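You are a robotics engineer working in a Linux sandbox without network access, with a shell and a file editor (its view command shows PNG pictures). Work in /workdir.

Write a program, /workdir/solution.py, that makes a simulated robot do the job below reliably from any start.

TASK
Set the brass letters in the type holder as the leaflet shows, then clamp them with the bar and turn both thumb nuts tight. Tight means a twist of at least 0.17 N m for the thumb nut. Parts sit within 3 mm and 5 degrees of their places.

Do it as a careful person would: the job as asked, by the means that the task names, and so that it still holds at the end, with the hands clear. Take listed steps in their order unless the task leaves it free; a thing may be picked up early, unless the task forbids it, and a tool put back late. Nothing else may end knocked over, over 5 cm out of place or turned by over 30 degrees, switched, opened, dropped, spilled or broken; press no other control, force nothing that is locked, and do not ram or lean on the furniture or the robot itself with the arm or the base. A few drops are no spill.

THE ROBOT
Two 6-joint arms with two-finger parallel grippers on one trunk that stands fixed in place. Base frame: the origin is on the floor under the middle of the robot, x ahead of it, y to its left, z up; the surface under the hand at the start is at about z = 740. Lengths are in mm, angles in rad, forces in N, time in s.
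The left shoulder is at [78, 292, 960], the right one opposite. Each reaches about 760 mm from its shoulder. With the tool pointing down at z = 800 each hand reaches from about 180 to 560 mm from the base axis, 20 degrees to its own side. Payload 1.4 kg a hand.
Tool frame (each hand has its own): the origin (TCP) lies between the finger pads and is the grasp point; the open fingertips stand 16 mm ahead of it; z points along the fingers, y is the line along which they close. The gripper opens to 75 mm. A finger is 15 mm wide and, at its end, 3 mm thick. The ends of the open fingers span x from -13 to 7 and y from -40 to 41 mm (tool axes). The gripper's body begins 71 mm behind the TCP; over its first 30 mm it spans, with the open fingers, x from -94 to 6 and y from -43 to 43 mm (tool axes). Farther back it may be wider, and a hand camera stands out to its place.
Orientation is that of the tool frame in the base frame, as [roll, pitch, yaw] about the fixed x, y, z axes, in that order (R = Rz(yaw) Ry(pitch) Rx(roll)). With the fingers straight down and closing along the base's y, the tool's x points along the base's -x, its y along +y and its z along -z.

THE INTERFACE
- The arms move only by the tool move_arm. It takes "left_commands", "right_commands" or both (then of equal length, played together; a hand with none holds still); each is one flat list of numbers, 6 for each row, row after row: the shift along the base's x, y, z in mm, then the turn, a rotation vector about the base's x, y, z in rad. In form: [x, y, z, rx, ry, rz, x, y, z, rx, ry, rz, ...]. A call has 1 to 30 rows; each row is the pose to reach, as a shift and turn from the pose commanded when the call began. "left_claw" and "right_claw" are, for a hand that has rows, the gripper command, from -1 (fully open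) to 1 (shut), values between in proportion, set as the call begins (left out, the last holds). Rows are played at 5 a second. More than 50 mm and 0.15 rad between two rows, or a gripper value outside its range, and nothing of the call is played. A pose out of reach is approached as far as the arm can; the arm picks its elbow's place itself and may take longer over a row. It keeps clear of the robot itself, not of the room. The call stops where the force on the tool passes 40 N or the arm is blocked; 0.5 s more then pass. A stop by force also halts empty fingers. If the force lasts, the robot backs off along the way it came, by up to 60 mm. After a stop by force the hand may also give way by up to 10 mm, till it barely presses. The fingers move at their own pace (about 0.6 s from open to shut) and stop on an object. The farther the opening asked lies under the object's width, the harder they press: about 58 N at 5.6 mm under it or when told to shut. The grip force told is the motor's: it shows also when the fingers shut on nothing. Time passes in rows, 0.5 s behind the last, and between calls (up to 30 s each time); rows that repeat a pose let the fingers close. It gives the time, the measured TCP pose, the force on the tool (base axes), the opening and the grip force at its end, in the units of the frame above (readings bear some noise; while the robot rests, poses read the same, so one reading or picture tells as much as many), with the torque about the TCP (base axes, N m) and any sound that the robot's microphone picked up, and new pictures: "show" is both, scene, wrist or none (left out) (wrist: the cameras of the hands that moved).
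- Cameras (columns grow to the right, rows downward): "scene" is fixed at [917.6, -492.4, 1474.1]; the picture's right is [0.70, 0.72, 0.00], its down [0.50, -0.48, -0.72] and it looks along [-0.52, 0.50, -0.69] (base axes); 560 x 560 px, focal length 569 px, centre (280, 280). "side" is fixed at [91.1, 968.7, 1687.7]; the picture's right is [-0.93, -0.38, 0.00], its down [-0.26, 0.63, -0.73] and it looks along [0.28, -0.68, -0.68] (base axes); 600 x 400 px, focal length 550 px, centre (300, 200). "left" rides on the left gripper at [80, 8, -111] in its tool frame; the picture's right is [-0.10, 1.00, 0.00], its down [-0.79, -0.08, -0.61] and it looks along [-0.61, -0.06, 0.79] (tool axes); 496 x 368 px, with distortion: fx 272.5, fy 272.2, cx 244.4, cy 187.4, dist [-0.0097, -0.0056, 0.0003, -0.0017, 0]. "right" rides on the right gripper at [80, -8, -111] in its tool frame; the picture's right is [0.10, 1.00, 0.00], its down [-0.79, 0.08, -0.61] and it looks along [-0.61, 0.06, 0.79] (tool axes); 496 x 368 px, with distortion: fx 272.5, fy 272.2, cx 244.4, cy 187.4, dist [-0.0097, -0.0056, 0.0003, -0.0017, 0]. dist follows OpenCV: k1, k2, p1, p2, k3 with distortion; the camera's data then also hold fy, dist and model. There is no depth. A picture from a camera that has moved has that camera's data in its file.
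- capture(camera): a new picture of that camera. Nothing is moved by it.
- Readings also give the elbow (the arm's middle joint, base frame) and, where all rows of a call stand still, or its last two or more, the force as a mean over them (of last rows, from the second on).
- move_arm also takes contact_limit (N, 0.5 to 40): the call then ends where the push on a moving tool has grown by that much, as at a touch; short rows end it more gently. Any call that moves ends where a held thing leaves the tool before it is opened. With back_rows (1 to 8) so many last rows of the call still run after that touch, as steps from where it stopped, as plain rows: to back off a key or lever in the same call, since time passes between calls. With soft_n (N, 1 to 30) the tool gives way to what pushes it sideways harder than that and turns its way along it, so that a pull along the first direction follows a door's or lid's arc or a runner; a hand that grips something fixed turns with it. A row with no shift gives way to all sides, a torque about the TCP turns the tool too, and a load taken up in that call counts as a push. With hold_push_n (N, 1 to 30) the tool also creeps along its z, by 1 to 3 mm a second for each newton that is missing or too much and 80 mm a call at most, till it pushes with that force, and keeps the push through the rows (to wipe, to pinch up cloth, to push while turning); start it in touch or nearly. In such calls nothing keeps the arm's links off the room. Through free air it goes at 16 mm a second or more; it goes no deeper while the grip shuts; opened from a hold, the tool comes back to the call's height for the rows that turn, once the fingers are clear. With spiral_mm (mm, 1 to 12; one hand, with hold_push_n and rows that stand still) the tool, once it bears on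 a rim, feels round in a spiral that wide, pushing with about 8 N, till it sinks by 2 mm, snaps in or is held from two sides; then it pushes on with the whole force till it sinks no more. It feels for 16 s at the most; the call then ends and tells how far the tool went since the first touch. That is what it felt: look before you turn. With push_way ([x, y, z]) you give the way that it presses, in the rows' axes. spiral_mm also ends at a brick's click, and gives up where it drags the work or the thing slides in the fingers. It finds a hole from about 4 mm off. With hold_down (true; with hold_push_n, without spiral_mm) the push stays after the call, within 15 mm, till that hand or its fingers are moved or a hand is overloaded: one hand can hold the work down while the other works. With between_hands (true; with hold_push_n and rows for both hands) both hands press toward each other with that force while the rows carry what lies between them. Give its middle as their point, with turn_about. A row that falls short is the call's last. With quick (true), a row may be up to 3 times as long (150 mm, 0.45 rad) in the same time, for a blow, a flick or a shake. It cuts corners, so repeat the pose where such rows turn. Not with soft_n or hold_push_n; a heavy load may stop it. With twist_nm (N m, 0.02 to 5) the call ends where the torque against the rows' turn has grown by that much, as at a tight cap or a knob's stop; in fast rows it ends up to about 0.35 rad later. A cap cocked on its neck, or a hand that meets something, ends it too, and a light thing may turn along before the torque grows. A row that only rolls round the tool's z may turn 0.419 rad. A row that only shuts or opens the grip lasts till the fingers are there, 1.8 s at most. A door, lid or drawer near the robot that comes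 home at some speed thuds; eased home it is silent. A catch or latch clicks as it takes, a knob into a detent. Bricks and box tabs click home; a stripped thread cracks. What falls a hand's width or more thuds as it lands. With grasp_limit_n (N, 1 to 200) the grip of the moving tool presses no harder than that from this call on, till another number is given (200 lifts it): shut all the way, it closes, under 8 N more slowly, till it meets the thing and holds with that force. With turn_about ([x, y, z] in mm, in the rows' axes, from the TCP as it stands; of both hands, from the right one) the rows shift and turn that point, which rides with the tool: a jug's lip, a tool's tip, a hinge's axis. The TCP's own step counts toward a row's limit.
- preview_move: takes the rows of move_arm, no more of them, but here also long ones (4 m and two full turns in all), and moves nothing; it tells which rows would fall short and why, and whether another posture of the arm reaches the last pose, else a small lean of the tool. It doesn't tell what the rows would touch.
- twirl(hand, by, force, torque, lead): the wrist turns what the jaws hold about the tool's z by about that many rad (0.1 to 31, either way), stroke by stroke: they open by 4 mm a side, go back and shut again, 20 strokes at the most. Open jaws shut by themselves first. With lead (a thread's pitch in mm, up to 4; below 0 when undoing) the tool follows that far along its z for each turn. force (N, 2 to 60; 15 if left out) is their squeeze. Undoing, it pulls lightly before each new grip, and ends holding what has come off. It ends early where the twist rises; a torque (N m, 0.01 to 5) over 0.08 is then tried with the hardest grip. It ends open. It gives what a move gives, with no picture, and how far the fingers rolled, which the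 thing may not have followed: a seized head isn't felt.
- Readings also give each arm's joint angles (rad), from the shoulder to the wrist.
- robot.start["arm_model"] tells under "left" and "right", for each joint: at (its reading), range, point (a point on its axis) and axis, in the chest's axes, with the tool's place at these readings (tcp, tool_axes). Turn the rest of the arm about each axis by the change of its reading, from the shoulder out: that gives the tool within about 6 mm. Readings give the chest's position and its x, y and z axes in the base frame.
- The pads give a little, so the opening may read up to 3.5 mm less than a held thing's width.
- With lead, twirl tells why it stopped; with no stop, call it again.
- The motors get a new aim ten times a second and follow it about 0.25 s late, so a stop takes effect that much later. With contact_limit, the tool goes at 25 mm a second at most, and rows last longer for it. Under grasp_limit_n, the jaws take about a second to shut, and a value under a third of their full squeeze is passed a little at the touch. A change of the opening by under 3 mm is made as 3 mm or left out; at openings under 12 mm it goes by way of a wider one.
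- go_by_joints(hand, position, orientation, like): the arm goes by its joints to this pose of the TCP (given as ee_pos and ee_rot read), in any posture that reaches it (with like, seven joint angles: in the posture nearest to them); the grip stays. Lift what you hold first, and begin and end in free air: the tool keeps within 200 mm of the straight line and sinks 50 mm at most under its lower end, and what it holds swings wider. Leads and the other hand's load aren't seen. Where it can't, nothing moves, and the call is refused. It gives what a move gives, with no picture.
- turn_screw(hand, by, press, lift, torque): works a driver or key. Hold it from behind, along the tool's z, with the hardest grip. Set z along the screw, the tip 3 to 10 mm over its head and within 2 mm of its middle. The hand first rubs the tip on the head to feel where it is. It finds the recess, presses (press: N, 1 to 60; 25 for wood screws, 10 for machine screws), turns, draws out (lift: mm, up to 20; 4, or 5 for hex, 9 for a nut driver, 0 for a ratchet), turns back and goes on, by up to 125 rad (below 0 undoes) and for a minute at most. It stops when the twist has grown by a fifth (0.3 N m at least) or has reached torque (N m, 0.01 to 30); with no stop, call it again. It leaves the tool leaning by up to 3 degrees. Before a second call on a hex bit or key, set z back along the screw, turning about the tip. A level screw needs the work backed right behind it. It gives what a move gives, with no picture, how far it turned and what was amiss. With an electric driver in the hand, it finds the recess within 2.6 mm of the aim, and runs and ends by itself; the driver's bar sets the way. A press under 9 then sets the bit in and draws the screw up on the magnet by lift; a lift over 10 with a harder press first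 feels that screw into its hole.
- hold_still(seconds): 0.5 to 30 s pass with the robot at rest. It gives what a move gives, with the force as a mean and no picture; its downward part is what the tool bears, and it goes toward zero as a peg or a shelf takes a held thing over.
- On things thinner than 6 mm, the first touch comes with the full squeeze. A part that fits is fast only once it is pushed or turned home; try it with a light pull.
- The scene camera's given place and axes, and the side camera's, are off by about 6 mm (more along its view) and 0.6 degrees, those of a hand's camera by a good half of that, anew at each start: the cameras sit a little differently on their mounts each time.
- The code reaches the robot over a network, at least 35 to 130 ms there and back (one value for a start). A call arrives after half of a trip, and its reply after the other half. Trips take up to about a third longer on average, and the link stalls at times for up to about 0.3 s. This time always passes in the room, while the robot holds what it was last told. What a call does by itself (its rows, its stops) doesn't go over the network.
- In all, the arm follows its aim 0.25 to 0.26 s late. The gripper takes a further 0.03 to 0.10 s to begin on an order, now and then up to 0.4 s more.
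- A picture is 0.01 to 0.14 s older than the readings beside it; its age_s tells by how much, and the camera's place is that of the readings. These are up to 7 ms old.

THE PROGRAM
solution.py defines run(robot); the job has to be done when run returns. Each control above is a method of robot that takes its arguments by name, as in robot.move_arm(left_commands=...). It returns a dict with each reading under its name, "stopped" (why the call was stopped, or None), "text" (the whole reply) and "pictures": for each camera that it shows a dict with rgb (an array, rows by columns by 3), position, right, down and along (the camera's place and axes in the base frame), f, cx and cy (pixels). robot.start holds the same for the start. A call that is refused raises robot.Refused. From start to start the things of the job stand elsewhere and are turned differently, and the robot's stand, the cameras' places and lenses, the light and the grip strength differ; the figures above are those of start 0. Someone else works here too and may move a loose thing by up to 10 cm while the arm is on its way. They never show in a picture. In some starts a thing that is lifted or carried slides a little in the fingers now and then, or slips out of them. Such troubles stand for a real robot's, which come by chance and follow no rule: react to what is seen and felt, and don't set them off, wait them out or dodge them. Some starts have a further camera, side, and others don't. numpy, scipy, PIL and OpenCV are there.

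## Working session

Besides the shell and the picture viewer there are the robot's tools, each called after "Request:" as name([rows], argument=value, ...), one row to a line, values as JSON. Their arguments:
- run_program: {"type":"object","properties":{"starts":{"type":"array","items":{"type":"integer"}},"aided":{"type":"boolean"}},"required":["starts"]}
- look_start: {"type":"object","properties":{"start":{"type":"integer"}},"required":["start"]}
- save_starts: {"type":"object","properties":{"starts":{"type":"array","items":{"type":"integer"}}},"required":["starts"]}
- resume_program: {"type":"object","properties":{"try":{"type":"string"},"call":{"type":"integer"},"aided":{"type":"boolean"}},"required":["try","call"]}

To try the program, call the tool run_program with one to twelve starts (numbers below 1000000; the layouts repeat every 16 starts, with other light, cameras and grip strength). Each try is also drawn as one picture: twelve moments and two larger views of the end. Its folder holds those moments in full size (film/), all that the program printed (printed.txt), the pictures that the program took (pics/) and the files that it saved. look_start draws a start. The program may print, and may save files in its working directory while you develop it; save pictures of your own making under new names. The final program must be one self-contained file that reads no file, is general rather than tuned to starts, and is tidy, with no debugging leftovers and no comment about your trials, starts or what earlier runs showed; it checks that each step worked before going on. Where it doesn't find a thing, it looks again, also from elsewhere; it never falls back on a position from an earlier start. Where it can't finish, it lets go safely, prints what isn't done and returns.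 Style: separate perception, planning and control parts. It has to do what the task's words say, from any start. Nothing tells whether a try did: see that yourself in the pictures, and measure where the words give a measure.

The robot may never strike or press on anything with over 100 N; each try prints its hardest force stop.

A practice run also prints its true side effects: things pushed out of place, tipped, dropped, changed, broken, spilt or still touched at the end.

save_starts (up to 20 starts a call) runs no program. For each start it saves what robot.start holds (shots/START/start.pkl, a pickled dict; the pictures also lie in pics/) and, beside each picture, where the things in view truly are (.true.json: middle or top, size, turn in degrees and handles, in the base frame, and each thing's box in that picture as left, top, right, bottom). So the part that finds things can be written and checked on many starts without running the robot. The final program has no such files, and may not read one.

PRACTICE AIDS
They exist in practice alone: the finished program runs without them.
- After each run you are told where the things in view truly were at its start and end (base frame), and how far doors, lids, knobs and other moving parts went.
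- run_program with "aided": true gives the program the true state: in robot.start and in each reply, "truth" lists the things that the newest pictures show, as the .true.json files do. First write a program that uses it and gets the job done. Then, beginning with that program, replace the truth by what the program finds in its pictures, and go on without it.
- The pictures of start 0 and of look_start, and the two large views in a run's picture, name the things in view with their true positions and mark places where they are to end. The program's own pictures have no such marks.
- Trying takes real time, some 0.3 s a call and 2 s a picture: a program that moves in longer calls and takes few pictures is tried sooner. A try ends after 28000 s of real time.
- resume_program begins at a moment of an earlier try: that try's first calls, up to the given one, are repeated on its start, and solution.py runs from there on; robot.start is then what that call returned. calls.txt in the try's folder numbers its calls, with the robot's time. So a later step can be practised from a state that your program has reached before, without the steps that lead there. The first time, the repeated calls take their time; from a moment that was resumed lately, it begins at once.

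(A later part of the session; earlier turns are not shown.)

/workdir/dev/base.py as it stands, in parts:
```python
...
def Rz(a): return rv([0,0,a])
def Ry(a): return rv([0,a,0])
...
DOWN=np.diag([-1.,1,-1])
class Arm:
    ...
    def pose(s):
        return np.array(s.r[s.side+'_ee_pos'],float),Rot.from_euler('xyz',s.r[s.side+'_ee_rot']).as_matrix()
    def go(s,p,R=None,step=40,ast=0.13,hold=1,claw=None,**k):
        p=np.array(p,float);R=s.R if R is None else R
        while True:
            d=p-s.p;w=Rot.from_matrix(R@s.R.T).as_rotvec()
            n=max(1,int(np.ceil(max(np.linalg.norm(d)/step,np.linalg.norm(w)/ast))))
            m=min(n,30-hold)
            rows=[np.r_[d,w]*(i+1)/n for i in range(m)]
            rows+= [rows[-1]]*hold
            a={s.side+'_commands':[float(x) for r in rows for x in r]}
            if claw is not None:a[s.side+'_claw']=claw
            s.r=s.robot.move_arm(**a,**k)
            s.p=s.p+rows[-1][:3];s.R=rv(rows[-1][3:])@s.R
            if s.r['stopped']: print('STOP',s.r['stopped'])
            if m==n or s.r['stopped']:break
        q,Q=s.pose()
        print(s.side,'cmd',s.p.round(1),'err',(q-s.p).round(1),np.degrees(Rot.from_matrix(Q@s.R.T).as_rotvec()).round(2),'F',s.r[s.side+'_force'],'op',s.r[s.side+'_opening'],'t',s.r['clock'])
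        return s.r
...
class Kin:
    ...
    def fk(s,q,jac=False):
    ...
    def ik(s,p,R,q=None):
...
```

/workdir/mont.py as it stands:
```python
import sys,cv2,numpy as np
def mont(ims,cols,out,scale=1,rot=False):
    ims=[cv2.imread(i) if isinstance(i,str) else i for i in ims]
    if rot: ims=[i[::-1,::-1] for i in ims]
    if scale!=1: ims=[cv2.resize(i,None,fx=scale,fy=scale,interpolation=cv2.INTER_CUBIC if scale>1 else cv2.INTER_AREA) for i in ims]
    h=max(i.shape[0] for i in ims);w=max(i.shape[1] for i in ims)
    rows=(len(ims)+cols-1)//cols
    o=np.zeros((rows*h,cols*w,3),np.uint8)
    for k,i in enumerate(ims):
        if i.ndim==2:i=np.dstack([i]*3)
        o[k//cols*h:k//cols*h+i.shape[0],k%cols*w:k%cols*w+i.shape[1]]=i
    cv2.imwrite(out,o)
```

Request:
run_program(starts=[3])

```text
start 3: the program ran to its end; ended at 61 s after 57 calls; force stops 0; side effects: none; picture: runs/004_start3/film.png
truly, at the start (base frame, mm): type holder middle [380.0, -5.0, 758.0], turned -90.0 degrees; letter o block middle [421.0, 327.0, 763.0], turned 94.0 degrees; letter r block middle [398.0, 227.0, 763.0], turned 38.0 degrees; letter r block middle [256.0, -435.0, 755.0], turned 105.0 degrees; letter a block middle [279.0, 332.0, 763.0], turned -130.0 degrees; letter v block middle [190.0, -242.0, 755.0], turned -13.0 degrees; letter e block middle [542.0, 258.0, 755.0], turned 81.0 degrees; letter l block middle [209.0, 233.0, 763.0], turned -2.0 degrees; letter a block middle [301.0, 267.0, 763.0], turned -64.0 degrees; letter t block middle [192.0, -292.0, 755.0], turned -87.0 degrees; letter e block middle [371.0, 362.0, 763.0], turned 26.0 degrees; letter l block middle [282.0, 217.0, 763.0], turned -89.0 degrees; letter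 i block middle [307.0, 130.0, 750.0], turned 4.0 degrees; letter e block middle [448.0, 260.0, 763.0], turned 102.0 degrees; letter r block middle [382.0, -220.0, 763.0], turned -90.0 degrees; clamp bar middle [350.0, -370.0, 760.0], turned 0.0 degrees
truly, at the end (base frame, mm): type holder middle [380.0, -5.0, 758.0], turned -90.0 degrees; letter o block middle [421.0, 327.0, 763.0], turned 94.0 degrees; letter r block middle [398.0, 227.0, 763.0], turned 38.0 degrees; letter r block middle [256.0, -435.0, 755.0], turned 105.0 degrees; letter a block middle [279.0, 332.0, 763.0], turned -130.0 degrees; letter v block middle [190.0, -242.0, 755.0], turned -13.0 degrees; letter e block middle [542.0, 258.0, 755.0], turned 81.0 degrees; letter l block middle [209.0, 233.0, 763.0], turned -2.0 degrees; letter a block middle [301.0, 267.0, 763.0], turned -64.0 degrees; letter t block middle [192.0, -292.0, 755.0], turned -87.0 degrees; letter e block middle [371.0, 362.0, 763.0], turned 26.0 degrees; letter l block middle [282.0, 217.0, 763.0], turned -89.0 degrees; letter i block middle [307.0, 130.0, 750.0], turned 4.0 degrees; letter e block middle [448.0, 260.0, 763.0], turned 102.0 degrees; letter r block middle [382.0, -220.0, 763.0], turned -90.0 degrees; clamp bar middle [350.0, -370.0, 760.0], turned 0.0 degrees
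2.2, 0.0] op 75.0 t 13.1
right cmd [400. -60. 850.] err [ -0.7  -6.5 -15.8] [-1.85  0.82  0.41] F [-0.4, -0.2, -0.8] op 75.0 t 15.1
right cmd [425.  -5. 830.] err [ 4.1 -2.2 -1.3] [-0.08 -1.32  0.61] F [-2.4, -3.2, 0.1] op 75.0 t 16.3
right cmd [440.  -5. 795.] err [-2.6 -0.8  1.9] [-0.78  0.11  0.26] F [-4.2, -2.9, 0.1] op 75.0 t 17.4
right cmd [440. -80. 795.] err [-2.7 -3.4 -8.9] [-1.28  1.5  -1.11] F [2.8, 1.5, -0.7] op 75.0 t 18.6
right cmd [400. -80. 805.] err [-4.9 -1.4 -9. ] [-0.58  2.48  0.88] F [2.5, 0.9, -0.5] op 75.0 t 20.3
right cmd [380. -20. 840.] err [3.3 0.2 4.4] [ 0.58 -1.38 -1.19] F [-3.1, -2.7, -0.9] op 75.0 t 23.0
right cmd [380. -20. 805.] err [-2.9 -5.1 -9.8] [-2.08  1.02 -1.12] F [1.5, 3.2, -0.4] op 75.0 t 24.8
right cmd [ 380. -100.  850.] err [ -2.    2.4 -10.4] [0.3  1.21 1.52] F [0.4, 1.0, -0.9] op 75.0 t 28.3
right cmd [ 420. -220.  805.] err [ 4.   3.8 10.6] [ 0.71 -1.09 -0.89] F [0.1, -0.2, 1.9] op 75.0 t 29.9
right cmd [ 400. -220.  805.] err [-5.9 -1.5 -5.3] [0.18 2.48 0.58] F [3.2, -0.1, -0.8] op 75.0 t 31.5
right cmd [ 400. -300.  820.] err [ 1.4 -0.6  3.3] [-0.62 -1.6  -0.67] F [-2.6, 0.8, -0.5] op 75.0 t 33.2
right cmd [ 330. -370.  800.] err [-5.4  0.6 -1.9] [ 0.04  1.89 -0.89] F [2.8, -1.5, -0.4] op 75.0 t 34.7
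right cmd [ 330. -330.  810.] err [-2.3 -1.1 -3.5] [-0.    1.24  1.42] F [2.1, -0.4, -0.4] op 75.0 t 37.4
right cmd [ 330. -330.  900.] err [-3.6 -0.9 -9.2] [-0.19  1.32 -1.41] F [0.1, 0.2, -1.3] op 75.0 t 40.1
left cmd [400.  60. 900.] err [-9.4  4.4 -3.5] [ 0.34  1.69 -0.82] F [-2.3, 1.9, 0.4] op 75.0 t 42.5
left cmd [605.8  90.  960. ] err [ 1.6 -2.5  7.5] [-0.72 -1.61  0.84] F [-4.7, 1.8, -2.0] op 75.0 t 44.5
left cmd [565.  90. 890.] err [ -3.2   2.6 -14. ] [ 1.28  2.56 -0.51] F [4.2, -0.8, 0.1] op 75.0 t 46.0
left cmd [530.  90. 830.] err [-3.6  3.9 -9.4] [ 1.02  2.57 -0.74] F [1.9, -1.6, -0.7] op 75.0 t 47.3
left cmd [400. 130. 850.] err [-1.1  2.6 -3.5] [ 0.83 -0.58 -0.37] F [-2.5, 0.9, -1.1] op 75.0 t 49.3
left cmd [360. 130. 800.] err [-2.6  8.2 -6. ] [ 1.53  1.77 -0.4 ] F [3.4, -2.4, -0.5] op 75.0 t 50.5
left cmd [330. 130. 800.] err [-3.1  2.8 -4.1] [ 0.36  2.31 -0.57] F [2.7, -0.6, -0.7] op 75.0 t 52.2
left cmd [310. 110. 810.] err [1.  4.2 0.8] [ 0.25 -0.7   1.85] F [-1.5, 1.0, 1.3] op 75.0 t 55.3
left cmd [440.  60. 797.] err [-0.2 -5.2  5.8] [-1.54 -0.95 -1.54] F [-5.3, 1.4, 0.7] op 75.0 t 58.6
left cmd [400. 260. 900.] err [ 4.8 -2.7 -2.9] [-0.37 -0.52  1.12] F [1.4, -0.5, -0.4] op 75.0 t 60.6
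```

```bash
cd /workdir; cat >> mont.py <<'E'
import pickle
def load(path):
    a,b=pickle.load(open(path,'rb'))
    p=list(a['pictures'].values())[0]
    return p,b
def bgr(path): return np.ascontiguousarray(load(path)[0]['rgb'][:,:,::-1])
E
python3 -c "
from mont import *
d='runs/004_start3/'
mont([bgr(d+x+'.pkl')[:230] for x in ['lf_960_90','lf_960_-170','lf_890_90','lf_890_-60','lf_830_90','lf_830_-170']],2,'pics/m.png',1.6,True)"
```

```text
(no output)
```

View /workdir/pics/m.png

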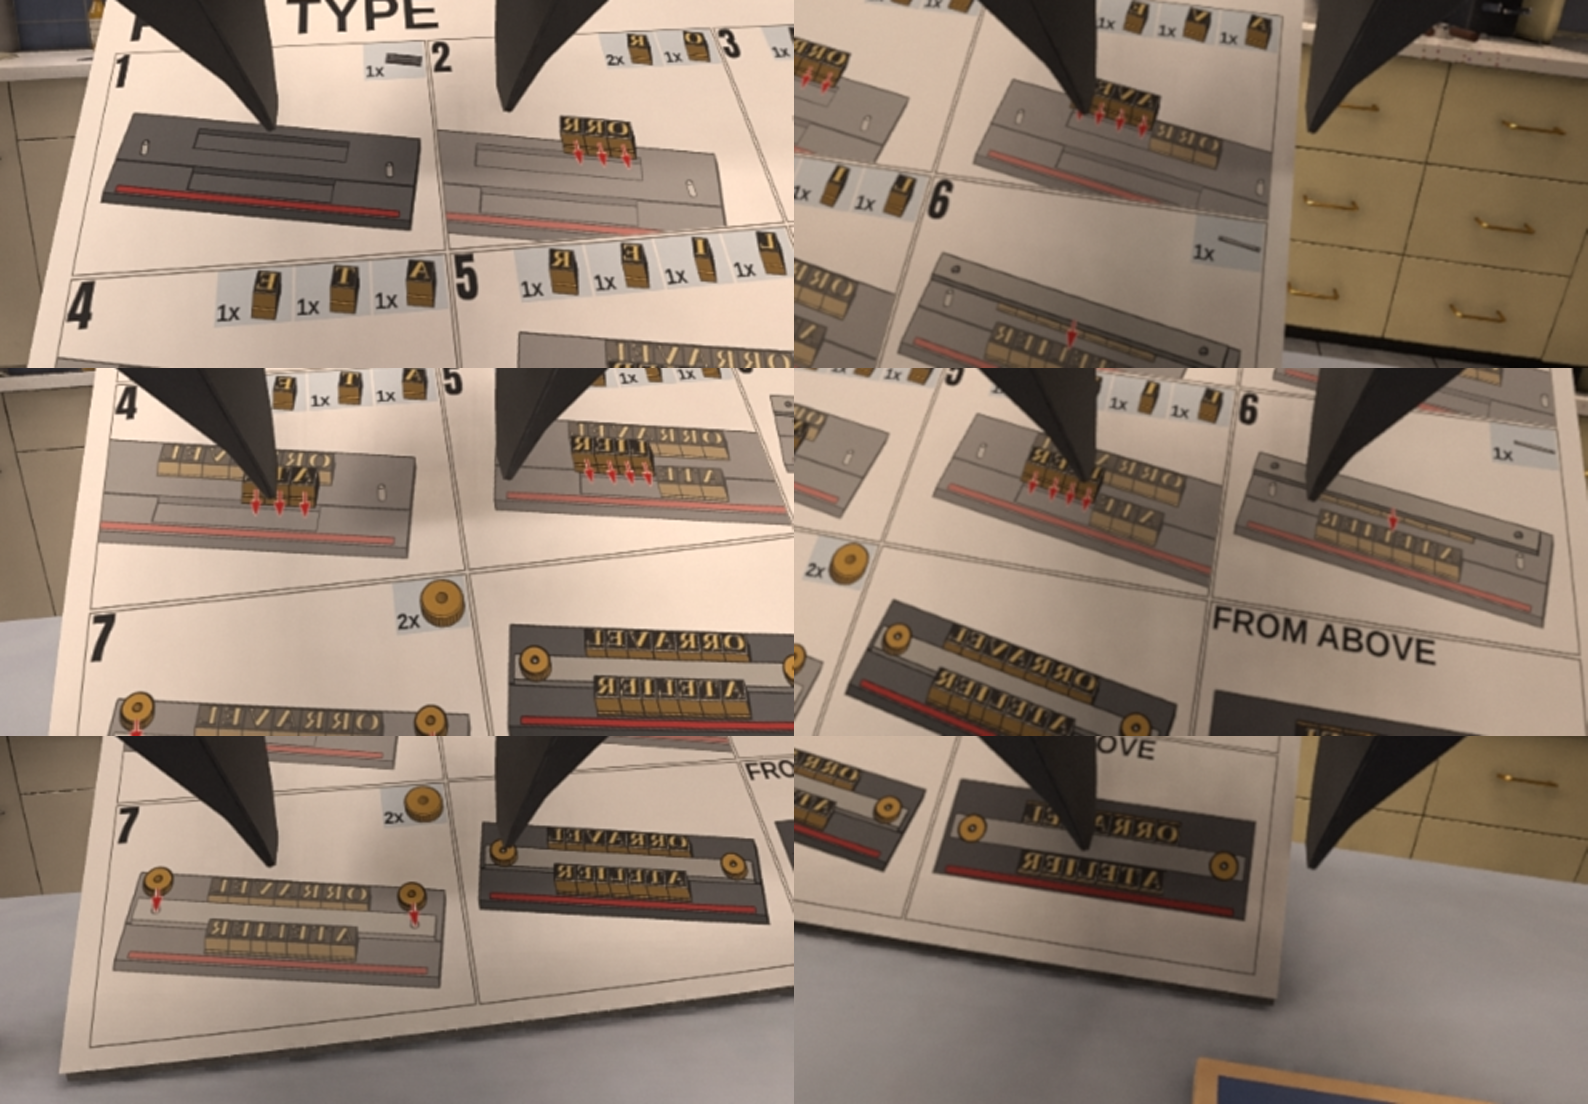

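```bash
cd /workdir; python3 -c "
from mont import *
d='runs/004_start3/'
mont([bgr(d+x+'.pkl')[:250] for x in ['h0','h1','h2','h5','h3','h4']],2,'pics/m.png',1.6,True)
mont([bgr(d+x+'.pkl')[:220,100:400] for x in ['b0','b1','n0','n1','n2','i0','i1','i2','tr0']],3,'pics/m2.png',1.8,True)"
```

```text
(no output)
```

View /workdir/pics/m.png

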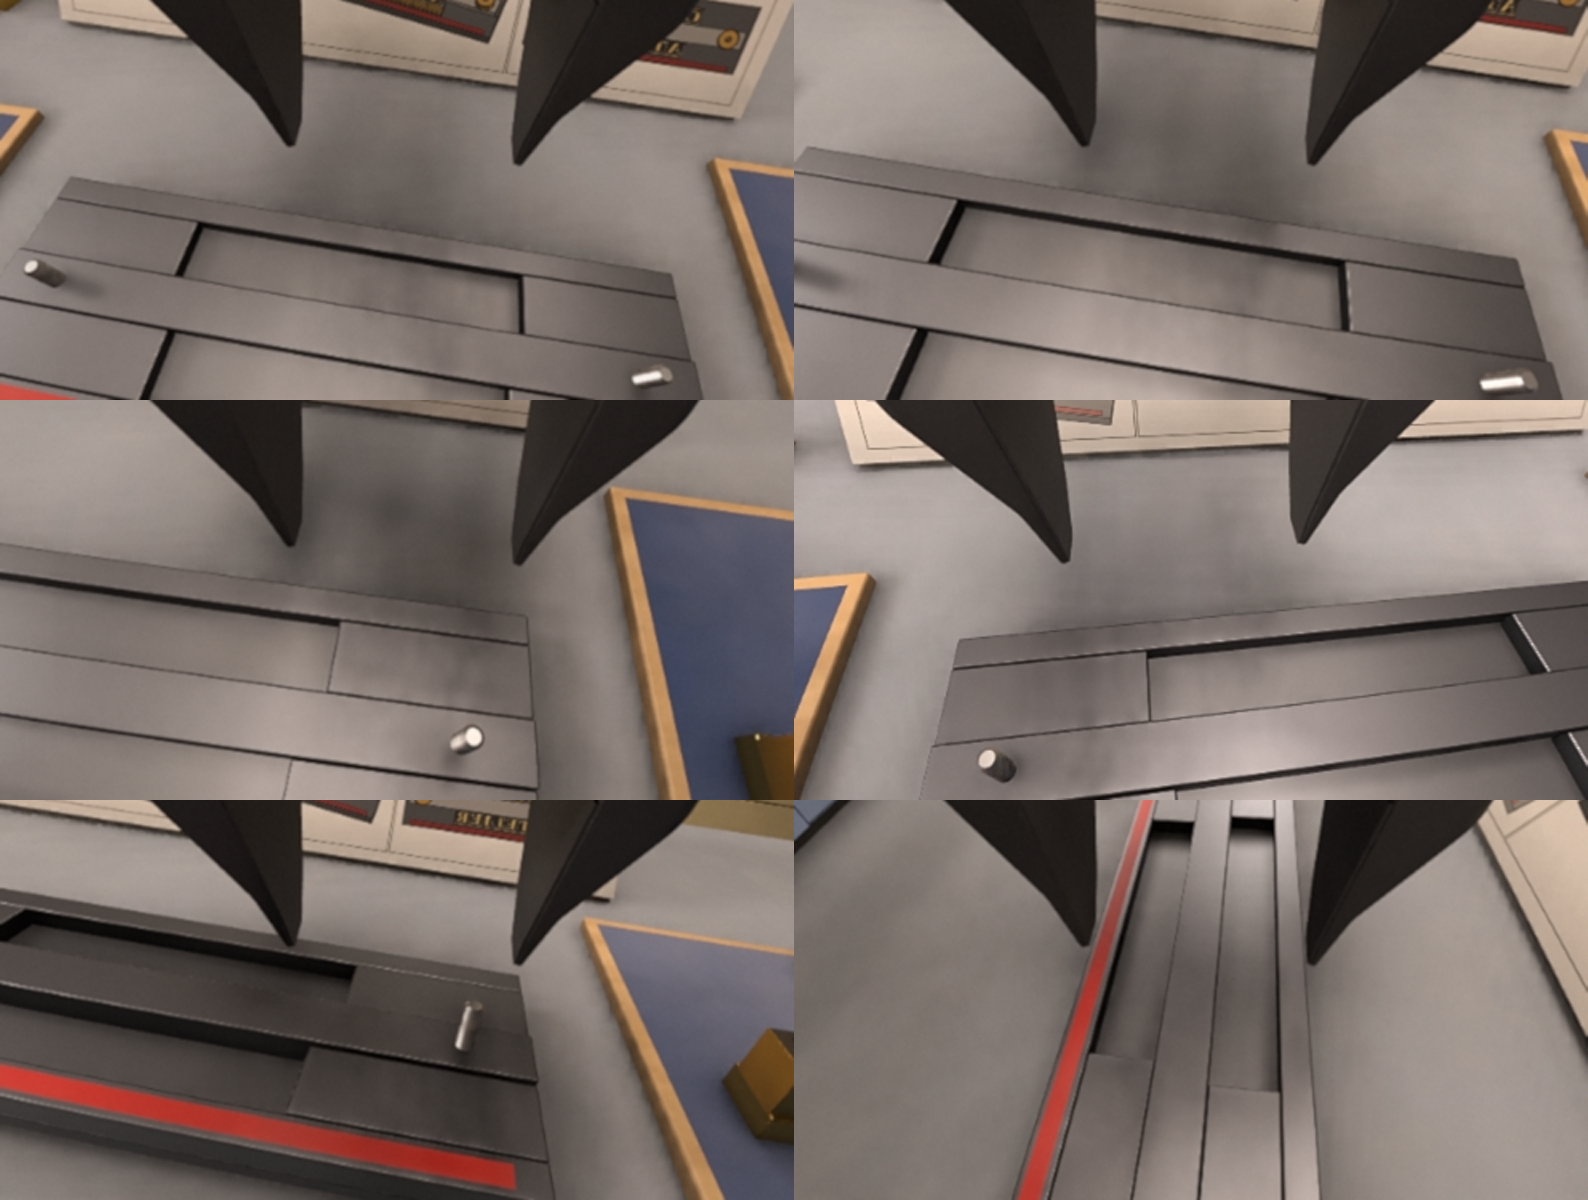

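View /workdir/pics/m2.png

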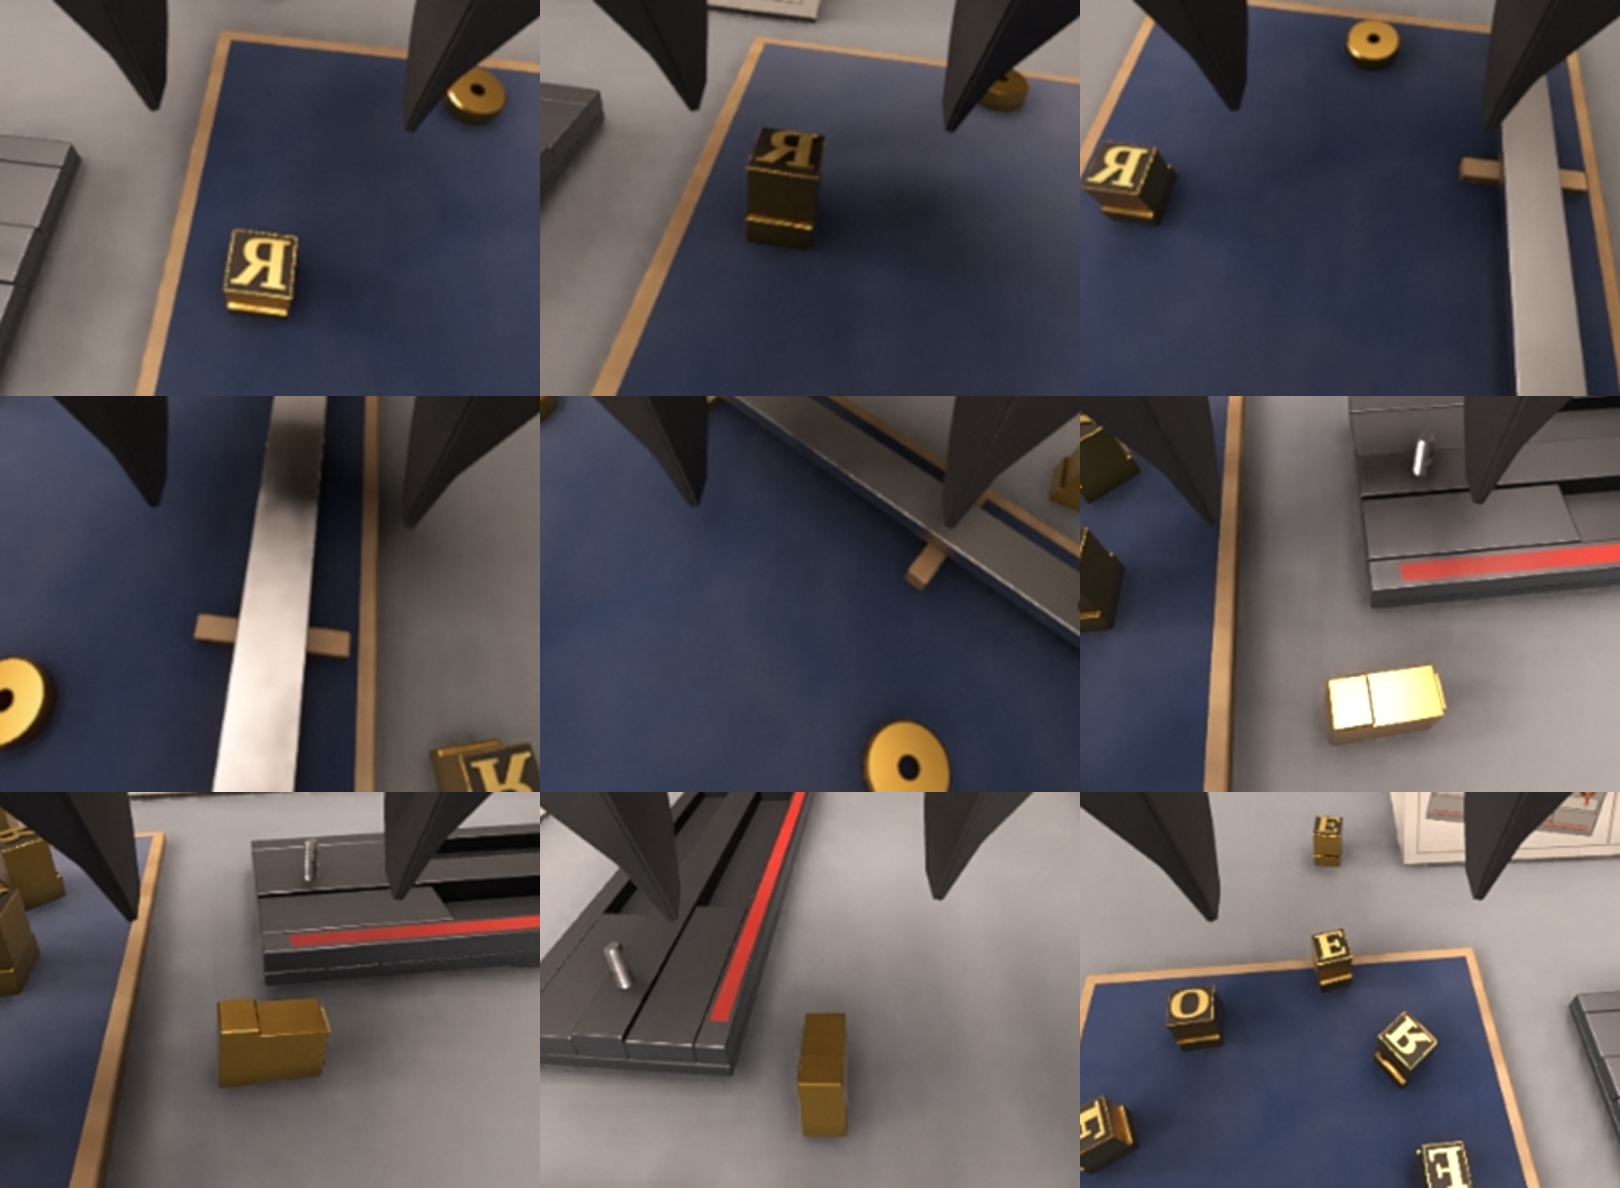

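```bash
cd /workdir; cat > solution.py <<'E'
import sys; sys.path.insert(0,'/workdir/dev')
from base import *
import time
def run(robot):
    A=Arm(robot,'right');K=Kin(robot.start,'right')
    T=lambda pit,yaw=0:Rz(np.radians(yaw))@Ry(-np.radians(pit))@DOWN
    log=[]
    def rec(tag):
        log.append((tag,A.p.copy(),A.R.copy(),{k:v for k,v in A.r.items() if k not in('pictures','text')}))
    rec('s')
    A.go([400,-100,850],T(20,60));rec('a')
    q0,_=K.ik(A.p,A.R,np.array(A.r['right_joint angles'])[K.k])
    t=time.time()
    seq=list(np.arange(0.4,4.1,.4))+list(np.arange(3.6,-4.1,-.4))+list(np.arange(-3.6,0.1,.4))
    for sg in ([1,1,1,1,1,1],[1,-1,1,-1,1,-1]):
        for d in seq:
            p,R=K.fk(q0+np.radians(d)*np.array(sg))
            A.go(p,R,hold=0);rec('ramp')
    print('time per call',(time.time()-t)/2/len(seq))
    for i in range(3):
        A.r=robot.hold_still(seconds=2);rec('hold')
    rng=np.random.default_rng(0)
    for i in range(40):
        p,R=K.fk(q0+np.radians(rng.uniform(-5,5,6)))
        A.go(p,R,hold=0);rec('rand')
        A.go(p,R,hold=0);rec('rand2')
    pickle.dump(log,open('log.pkl','wb'))
E
```

```text
(no output)
```

Request:
run_program(starts=[3])

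```text
start 3: the program ran to its end; ended at 146 s after 164 calls; force stops 0; side effects: none; picture: runs/005_start3/film.png
truly, at the start (base frame, mm): type holder middle [380.0, -5.0, 758.0], turned -90.0 degrees; letter o block middle [421.0, 327.0, 763.0], turned 94.0 degrees; letter r block middle [398.0, 227.0, 763.0], turned 38.0 degrees; letter r block middle [256.0, -435.0, 755.0], turned 105.0 degrees; letter a block middle [279.0, 332.0, 763.0], turned -130.0 degrees; letter v block middle [190.0, -242.0, 755.0], turned -13.0 degrees; letter e block middle [542.0, 258.0, 755.0], turned 81.0 degrees; letter l block middle [209.0, 233.0, 763.0], turned -2.0 degrees; letter a block middle [301.0, 267.0, 763.0], turned -64.0 degrees; letter t block middle [192.0, -292.0, 755.0], turned -87.0 degrees; letter e block middle [371.0, 362.0, 763.0], turned 26.0 degrees; letter l block middle [282.0, 217.0, 763.0], turned -89.0 degrees; letter i block middle [307.0, 130.0, 750.0], turned 4.0 degrees; letter e block middle [448.0, 260.0, 763.0], turned 102.0 degrees; letter r block middle [382.0, -220.0, 763.0], turned -90.0 degrees; clamp bar middle [350.0, -370.0, 760.0], turned 0.0 degrees
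truly, at the end (base frame, mm): type holder middle [380.0, -5.0, 758.0], turned -90.0 degrees; letter o block middle [421.0, 327.0, 763.0], turned 94.0 degrees; letter r block middle [398.0, 227.0, 763.0], turned 38.0 degrees; letter r block middle [256.0, -435.0, 755.0], turned 105.0 degrees; letter a block middle [279.0, 332.0, 763.0], turned -130.0 degrees; letter v block middle [190.0, -242.0, 755.0], turned -13.0 degrees; letter e block middle [542.0, 258.0, 755.0], turned 81.0 degrees; letter l block middle [209.0, 233.0, 763.0], turned -2.0 degrees; letter a block middle [301.0, 267.0, 763.0], turned -64.0 degrees; letter t block middle [192.0, -292.0, 755.0], turned -87.0 degrees; letter e block middle [371.0, 362.0, 763.0], turned 26.0 degrees; letter l block middle [282.0, 217.0, 763.0], turned -89.0 degrees; letter i block middle [307.0, 130.0, 750.0], turned 4.0 degrees; letter e block middle [448.0, 260.0, 763.0], turned 102.0 degrees; letter r block middle [382.0, -220.0, 763.0], turned -90.0 degrees; clamp bar middle [350.0, -370.0, 760.0], turned 0.0 degrees
 75.0 t 125.8
right cmd [375.3 -80.8 854.1] err [-3.4 -2.2 -9.7] [-0.92  1.16 -0.71] F [-1.5, 1.1, -1.3] op 75.0 t 126.6
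right cmd [ 360.3 -107.6  822.3] err [6.7 8.1 9.5] [ 2.31 -1.15  1.6 ] F [0.5, -0.3, 0.8] op 75.0 t 127.6
right cmd [ 360.3 -107.6  822.3] err [5.5 5.7 8. ] [ 1.58 -0.94  0.77] F [-0.7, 0.7, 0.2] op 75.0 t 128.4
right cmd [407.6 -75.6 883.1] err [ -7.7  -7.1 -13.7] [-2.07  2.42 -1.18] F [0.0, -0.3, -1.0] op 75.0 t 129.6
right cmd [407.6 -75.6 883.1] err [ -6.6  -6.3 -13.1] [-1.89  1.98 -0.72] F [-0.9, -0.9, -1.2] op 75.0 t 130.3
right cmd [ 384.9 -106.   821.4] err [ 5.5 -3.7  7.1] [-1.08 -1.57  0.85] F [0.4, -0.1, -0.2] op 75.0 t 131.3
right cmd [ 384.9 -106.   821.4] err [ 4.  -2.6  5.7] [-0.38 -0.97  0.59] F [0.4, -0.2, 0.1] op 75.0 t 132.1
right cmd [368.4 -97.5 855.2] err [ 5.2 -5.7 -6.2] [-1.71 -0.12  0.41] F [2.1, 0.6, -0.1] op 75.0 t 132.9
right cmd [368.4 -97.5 855.2] err [ 2.9 -4.  -2.7] [-1.05 -0.16  0.18] F [2.4, 1.0, 0.9] op 75.0 t 133.7
right cmd [405.6 -64.9 854.9] err [-10.   -1.8   2.6] [ 0.93  2.22 -0.96] F [-1.9, -0.8, 0.0] op 75.0 t 134.7
right cmd [405.6 -64.9 854.9] err [-7.3 -3.8  2.3] [-0.06  1.19 -0.48] F [-2.1, -1.3, -1.5] op 75.0 t 135.5
right cmd [ 384.2 -101.1  825.3] err [ 4.7 -0.   9.8] [-0.61 -1.6   1.15] F [-0.3, -0.4, 0.7] op 75.0 t 136.4
right cmd [ 384.2 -101.1  825.3] err [4.3 0.5 9.4] [-0.32 -1.32  0.48] F [-0.3, 0.9, 0.7] op 75.0 t 137.2
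right cmd [ 422.1 -101.3  877.7] err [ 3.  -0.2 -8.7] [-0.72 -0.63 -1.1 ] F [0.0, -0.9, -0.4] op 75.0 t 138.2
right cmd [ 422.1 -101.3  877.7] err [-1.6 -1.2 -9.1] [-0.74  0.54 -0.47] F [-1.5, -0.9, -0.9] op 75.0 t 139.0
right cmd [ 364.8 -109.6  832.9] err [4.4 8.3 3.4] [ 2.38  0.26 -0.73] F [-0.1, 0.5, 0.8] op 75.0 t 140.0
right cmd [ 364.8 -109.6  832.9] err [5.5 6.  3.2] [ 1.37 -0.33 -0.33] F [0.6, 0.0, 0.6] op 75.0 t 140.8
right cmd [ 397.7 -135.7  859.6] err [-2.6 -4.9 -8.5] [-2.41  1.35 -0.09] F [1.7, 0.1, 0.7] op 75.0 t 141.7
right cmd [ 397.7 -135.7  859.6] err [-1.4 -3.9 -7.8] [-1.49  1.32 -0.17] F [1.9, 0.7, -1.0] op 75.0 t 142.5
right cmd [385.3 -92.9 852.3] err [-4.8 -7.9 -0.2] [-1.43  0.24  0.99] F [-2.0, -0.2, 0.5] op 75.0 t 143.5
right cmd [385.3 -92.9 852.3] err [-4.7 -6.1 -0.1] [-1.08  0.17  0.28] F [-0.3, -0.9, 0.3] op 75.0 t 144.3
right cmd [ 413.6 -120.5  857.1] err [1.6 0.2 2.9] [-0.22 -1.82  1.07] F [-3.0, -0.8, -0.3] op 75.0 t 145.3
right cmd [ 413.6 -120.5  857.1] err [-0.8 -2.   2.1] [-0.46 -1.01  0.62] F [-3.5, -1.0, -0.7] op 75.0 t 146.1
```

```bash
cd /workdir; grep "time per" runs/005_start3/printed.txt; cat > t2.py <<'E'
import sys;sys.path.insert(0,'dev')
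from base import *
import matplotlib;matplotlib.use('Agg');import matplotlib.pyplot as plt
np.set_printoptions(precision=2,suppress=True,linewidth=160)
s=pickle.load(open('shots/3/start.pkl','rb'));K=Kin(s,'right')
log=pickle.load(open('runs/005_start3/log.pkl','rb'))
QC=[];QM=[]
for tag,p,R,r in log:
    q=np.array(r['right_joint angles'])[K.k]
    qc,_=K.ik(p,R,q);QC.append(qc);QM.append(q)
QC=np.degrees(QC);QM=np.degrees(QM)
fig,ax=plt.subplots(3,2,figsize=(14,9))
for j in range(6):
    a=ax.flat[j];a.plot(QC[1:130,j]-QC[1,j],'.-');a.plot(QM[1:130,j]-QC[1,j],'.-');a.plot((QC-QM)[1:130,j],'k');a.grid();a.set_title(str(j))
plt.tight_layout();plt.savefig('pics/m.png',dpi=90)
E
python3 t2.py
```

```text
time per call 0.528205719590187Traceback (most recent call last):
  File "/workdir/t2.py", line 3, in <module>
    import matplotlib;matplotlib.use('Agg');import matplotlib.pyplot as plt
    ^^^^^^^^^^^^^^^^^
ModuleNotFoundError: No module named 'matplotlib'
```

View /workdir/pics/m.png

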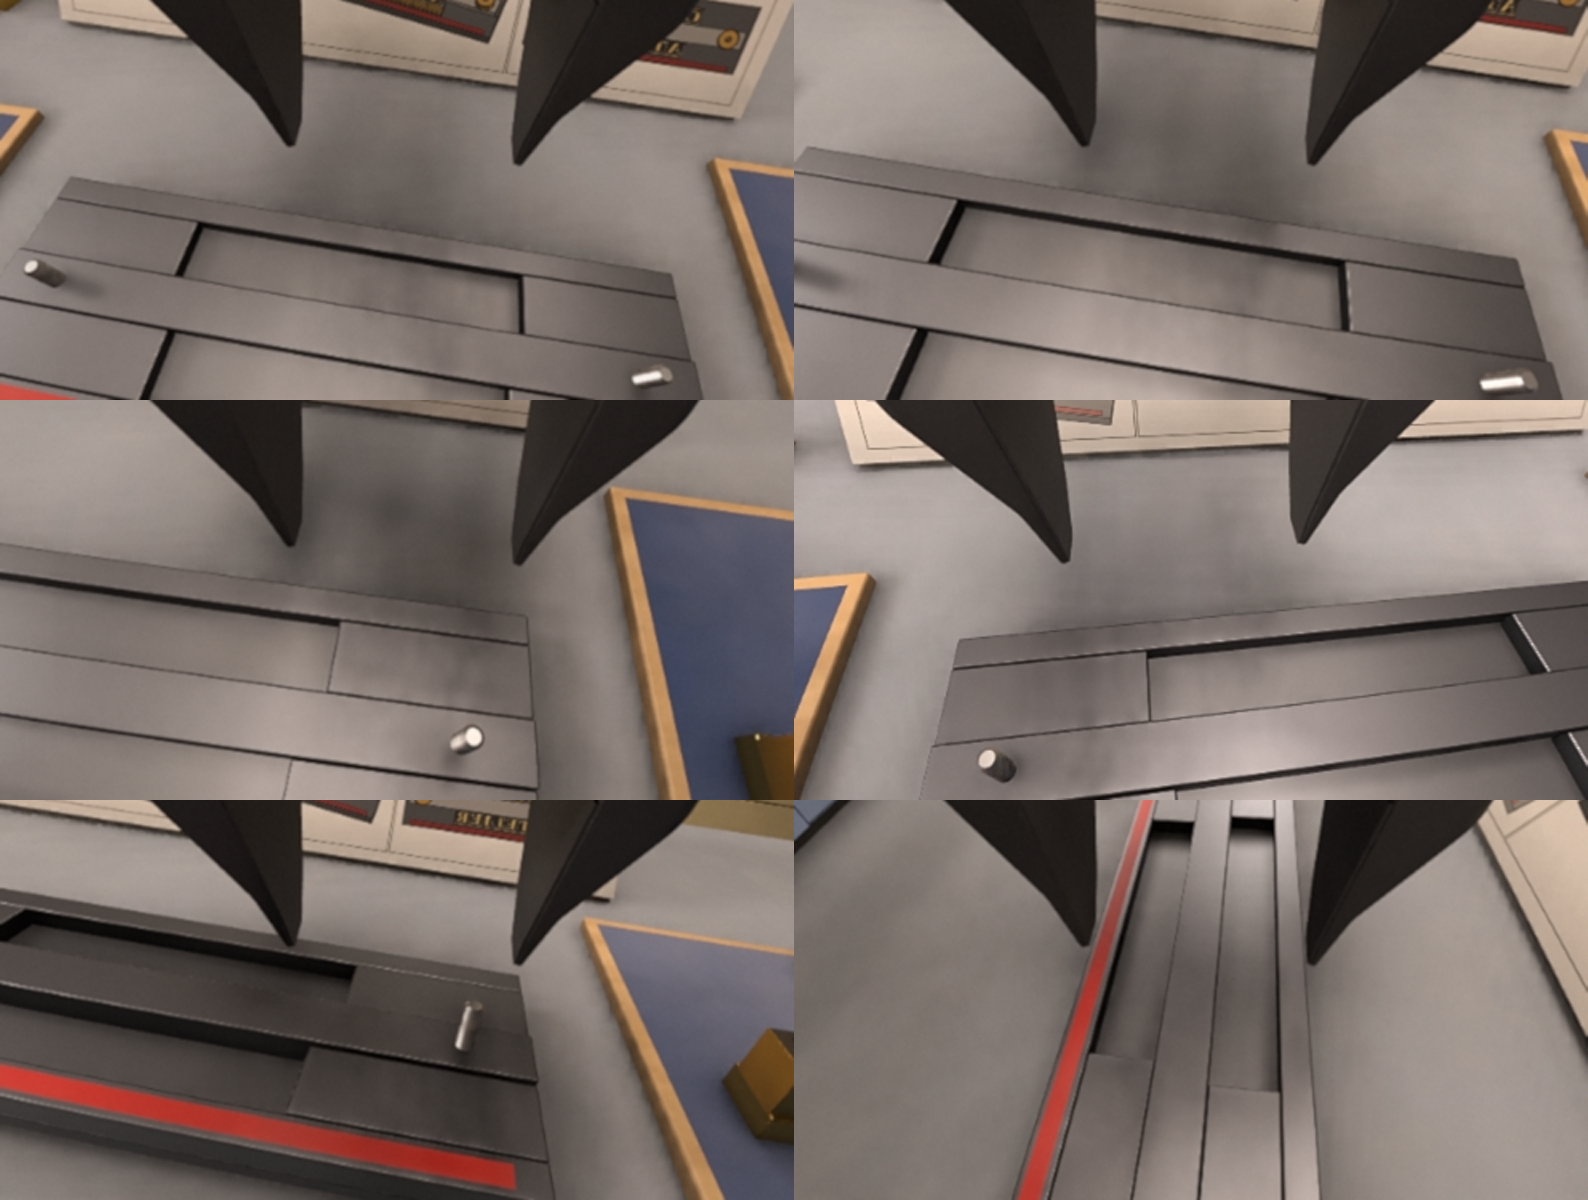

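```bash
cd /workdir; cat > t2.py <<'E'
import sys;sys.path.insert(0,'dev')
from base import *
np.set_printoptions(precision=2,suppress=True,linewidth=160,formatter={'float':lambda x:'%5.2f'%x})
s=pickle.load(open('shots/3/start.pkl','rb'));K=Kin(s,'right')
log=pickle.load(open('runs/005_start3/log.pkl','rb'))
QC=[];QM=[]
for tag,p,R,r in log:
    q=np.array(r['right_joint angles'])[K.k]
    qc,_=K.ik(p,R,q);QC.append(qc);QM.append(q)
QC=np.degrees(QC);QM=np.degrees(QM)
for i in list(range(1,42))+list(range(80,97)):
    print(log[i][0][:5].ljust(5),'%5.1f'%(QC[i,0]-QC[1,0]),QM[i]-QC[1],(QC-QM)[i])
E
python3 t2.py
```

```text
a       0.0 [ 0.34 -0.94 -0.77  1.11  1.13  1.47] [-0.34  0.94  0.77 -1.11 -1.13 -1.47]
ramp    0.4 [ 0.46 -0.42 -0.31  0.71  0.96  0.73] [-0.06  0.82  0.71 -0.31 -0.56 -0.33]
ramp    0.8 [ 0.69  0.09 -0.31  0.71  0.96  0.84] [ 0.11  0.70  1.11  0.09 -0.16 -0.04]
ramp    1.2 [ 0.74  0.27  0.32  0.71  1.07  0.84] [ 0.46  0.93  0.88  0.49  0.13  0.36]
ramp    1.6 [ 1.14  0.67  0.72  0.77  1.07  0.96] [ 0.46  0.93  0.88  0.83  0.53  0.64]
ramp    2.0 [ 1.66  0.95  1.12  1.11  1.24  1.47] [ 0.34  1.05  0.88  0.89  0.76  0.53]
ramp    2.4 [ 1.95  1.30  1.64  1.51  1.47  1.76] [ 0.45  1.10  0.76  0.89  0.93  0.64]
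ramp    2.8 [ 2.35  1.87  1.81  2.20  1.87  2.16] [ 0.45  0.93  0.99  0.60  0.93  0.64]
ramp    3.2 [ 2.75  1.99  2.61  2.37  2.28  2.73] [ 0.45  1.21  0.59  0.83  0.92  0.47]
ramp    3.6 [ 3.26  2.56  2.90  2.89  2.85  2.85] [ 0.34  1.04  0.70  0.71  0.75  0.75]
ramp    4.0 [ 3.67  2.85  3.53  3.17  3.13  3.36] [ 0.33  1.15  0.47  0.83  0.87  0.64]
ramp    3.6 [ 3.55  3.07  3.53  3.52  3.25  3.36] [ 0.05  0.52  0.08  0.09  0.35  0.24]
ramp    3.2 [ 3.38  3.07  3.41  3.52  3.13  3.36] [-0.18  0.12 -0.21 -0.31  0.07 -0.16]
ramp    2.8 [ 3.26  3.07  3.41  3.52  3.13  3.25] [-0.46 -0.27 -0.61 -0.72 -0.33 -0.45]
ramp    2.4 [ 2.75  2.96  3.12  3.29  3.08  3.13] [-0.35 -0.56 -0.72 -0.89 -0.68 -0.73]
ramp    2.0 [ 2.35  2.96  3.12  2.71  2.85  2.56] [-0.35 -0.96 -1.12 -0.71 -0.85 -0.56]
ramp    1.6 [ 1.95  2.85  2.04  2.60  2.45  2.16] [-0.35 -1.25 -0.44 -1.00 -0.85 -0.56]
ramp    1.2 [ 1.66  2.85  1.64  2.20  2.05  1.64] [-0.46 -1.65 -0.43 -1.00 -0.85 -0.44]
ramp    0.8 [ 1.09  2.44  1.64  1.57  1.47  1.64] [-0.29 -1.64 -0.83 -0.77 -0.67 -0.84]
ramp    0.4 [ 0.86  1.87  1.52  1.17  1.24  1.24] [-0.46 -1.47 -1.12 -0.77 -0.84 -0.84]
ramp    0.0 [ 0.34  1.36  1.12  0.88  1.07  0.84] [-0.34 -1.36 -1.12 -0.88 -1.07 -0.84]
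ramp   -0.4 [-0.06  0.90  1.00  0.48  0.67  0.56] [-0.34 -1.30 -1.40 -0.88 -1.07 -0.96]
ramp   -0.8 [-0.46  0.55  0.32  0.31  0.27 -0.25] [-0.34 -1.35 -1.12 -1.11 -1.07 -0.55]
ramp   -1.2 [-0.86  0.27 -0.08 -0.04 -0.36 -0.53] [-0.34 -1.47 -1.12 -1.16 -0.84 -0.67]
ramp   -1.6 [-1.32 -0.02 -0.71 -0.44 -0.76 -0.93] [-0.28 -1.58 -0.89 -1.16 -0.84 -0.67]
ramp   -2.0 [-1.66 -0.71 -0.77 -0.90 -1.05 -1.16] [-0.34 -1.29 -1.23 -1.10 -0.95 -0.84]
ramp   -2.4 [-2.12 -1.05 -1.52 -1.01 -1.62 -1.85] [-0.28 -1.35 -0.88 -1.39 -0.78 -0.55]
ramp   -2.8 [-2.47 -1.22 -1.92 -1.53 -2.02 -2.14] [-0.33 -1.58 -0.88 -1.27 -0.78 -0.66]
ramp   -3.2 [-2.92 -1.74 -2.20 -2.10 -2.42 -2.48] [-0.28 -1.46 -1.00 -1.10 -0.78 -0.72]
ramp   -3.6 [-3.32 -1.91 -2.78 -2.21 -2.77 -3.05] [-0.28 -1.69 -0.82 -1.39 -0.83 -0.55]
ramp   -4.0 [-3.73 -2.54 -2.78 -3.02 -3.05 -3.17] [-0.27 -1.46 -1.22 -0.98 -0.95 -0.83]
ramp   -3.6 [-3.61 -2.66 -2.78 -3.13 -3.17 -3.17] [ 0.01 -0.94 -0.82 -0.47 -0.43 -0.43]
ramp   -3.2 [-3.44 -2.54 -2.78 -3.13 -3.17 -3.17] [ 0.24 -0.66 -0.42 -0.07 -0.03 -0.03]
ramp   -2.8 [-3.32 -2.54 -2.78 -3.13 -3.17 -3.05] [ 0.52 -0.26 -0.02  0.33  0.37  0.25]
ramp   -2.4 [-2.92 -2.54 -2.78 -3.13 -3.17 -3.05] [ 0.52  0.14  0.38  0.73  0.77  0.65]
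ramp   -2.0 [-2.35 -2.43 -2.78 -3.02 -2.65 -2.65] [ 0.35  0.43  0.78  1.02  0.65  0.65]
ramp   -1.6 [-1.95 -2.43 -2.66 -2.62 -2.37 -2.37] [ 0.35  0.83  1.06  1.02  0.77  0.77]
ramp   -1.2 [-1.55 -2.25 -1.97 -1.99 -1.96 -1.85] [ 0.35  1.05  0.77  0.79  0.76  0.65]
ramp   -0.8 [-1.15 -1.91 -1.92 -1.58 -1.45 -1.34] [ 0.35  1.11  1.12  0.78  0.65  0.54]
ramp   -0.4 [-0.75 -1.34 -1.69 -1.01 -1.16 -0.93] [ 0.35  0.94  1.29  0.61  0.76  0.53]
ramp    0.0 [-0.35 -1.11 -0.60 -0.90 -0.76 -0.65] [ 0.35  1.11  0.60  0.90  0.76  0.65]
ramp   -0.4 [-0.86  1.76 -1.12  1.28 -1.33  1.13] [ 0.46 -1.36  0.72 -0.88  0.93 -0.73]
ramp    0.0 [-0.35  1.70 -0.89  1.11 -0.76  0.67] [ 0.35 -1.70  0.89 -1.11  0.76 -0.67]
hold    0.0 [-0.35  1.58 -0.89  1.11 -0.65  0.56] [ 0.35 -1.58  0.89 -1.11  0.65 -0.56]
hold    0.0 [-0.35  1.58 -0.89  1.11 -0.65  0.56] [ 0.35 -1.58  0.89 -1.11  0.65 -0.56]
hold    0.0 [-0.35  1.47 -0.77  1.11 -0.65  0.44] [ 0.35 -1.47  0.77 -1.11  0.65 -0.44]
rand    1.4 [ 1.37 -1.34 -3.06 -3.59  2.16  3.25] [-0.00 -0.96 -1.53 -1.25  0.97  0.88]
rand2   1.4 [ 1.37 -1.45 -3.18 -4.22  2.68  3.82] [-0.00 -0.85 -1.41 -0.62  0.46  0.31]
rand    1.1 [ 1.14  1.36 -0.48  3.00  2.33 -3.46] [-0.08  0.94  0.92  1.35  0.83 -1.52]
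rand2   1.1 [ 1.14  1.47 -0.31  3.69  2.45 -4.37] [-0.08  0.82  0.75  0.66  0.71 -0.60]
rand    3.6 [ 3.26 -3.74  1.52 -1.24  2.85 -1.05] [ 0.31 -0.92  0.78 -2.00  0.78  1.46]
rand2   3.6 [ 3.26 -3.92  1.52 -2.10  2.85 -0.13] [ 0.31 -0.75  0.78 -1.14  0.78  0.55]
rand   -2.0 [-1.83 -2.25 -3.29 -3.19  2.68  0.56] [-0.17  1.48 -1.42 -0.57 -0.97  0.92]
rand2  -2.0 [-1.95 -1.85 -3.41 -3.19  2.28  0.84] [-0.06  1.08 -1.30 -0.57 -0.57  0.62]
rand    1.2 [ 0.97 -1.74  4.79  3.40  2.05  1.13] [ 0.18  0.58  0.19  1.41 -0.19  0.38]
rand2   1.2 [ 1.09 -1.62  4.79  3.86  2.16  1.24] [ 0.07  0.46  0.19  0.95 -0.30  0.26]
rand    1.9 [ 1.77 -1.85 -2.38  2.71  1.36 -0.65] [ 0.11  0.74 -1.27 -0.50 -1.10 -1.25]
rand2   1.9 [ 1.77 -1.74 -2.49  2.60  1.07 -0.93] [ 0.11  0.63 -1.16 -0.38 -0.82 -0.96]
```

```bash
cd /workdir; cat > solution.py <<'E'
import sys; sys.path.insert(0,'/workdir/dev')
from base import *
import time
def run(robot):
    t00=time.time()
    A=Arm(robot,'right');K=Kin(robot.start,'right')
    T=lambda pit,yaw=0:Rz(np.radians(yaw))@Ry(-np.radians(pit))@DOWN
    log=[]
    def qm():
        p,R=A.pose();return K.ik(p,R,np.array(A.r['right_joint angles'])[K.k])[0]
    def play(qs,tag,**k):
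        rows=[]
        for q in qs:
            p,R=K.fk(q);rows.append(np.r_[p-A.p,Rot.from_matrix(R@A.R.T).as_rotvec()])
        q1=qm()
        A.r=robot.move_arm(right_commands=[float(x) for r in rows for x in r]);A.p,A.R=p,R
        log.append((tag,q1,np.array(qs),qm(),A.pose()[0]-p,A.r['clock'],k))
    A.go([400,-100,870],T(20,60))
    q0,_=K.ik(A.p,A.R,qm())
    F=np.radians([.35,1.25,1.0,.95,.85,.7])
    rng=np.random.default_rng(0)
    for mode in range(4):
        for i in range(6):
            qt=q0+np.radians(rng.uniform(-2,2,6))
            sg=np.array([1,1,-1,1,1,1])
            if mode==0: amp=np.linspace(2.0,0.5,14);seq=[qt+sg*F*a*(-1)**k for k,a in enumerate(amp)]
            if mode==1: amp=np.linspace(1.6,0.7,26);seq=[qt+sg*F*a*(-1)**k for k,a in enumerate(amp)]
            if mode==2: amp=np.linspace(1.6,0.6,26);seq=[qt+sg*F*a*(-1)**(k//2) for k,a in enumerate(amp)]
            if mode==3: amp=np.r_[[2.2]*8,1.8,1.4,1.0];seq=[qt+sg*F*a*(-1)**k for k,a in enumerate(amp)]
            play([qt]+seq+[qt],f'dith{mode}')
    for n in (1,2):
      for a in (1.0,1.25,1.5,1.75,2.0,2.5):
        for s in (1,1,-1,-1):
            q=qm();play([q]+[q+s*a*F*sg]*n+[q],f'pulse{n}',a=a,s=s)
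    pickle.dump(log,open('log.pkl','wb'))
    print('real',t00,time.time()-t00)
E
sed -i "s/^        print(s.side,'cmd'/        if VERB: print(s.side,'cmd'/; s/^DOWN=/VERB=0\nDOWN=/" dev/base.py
```

```text
(no output)
```

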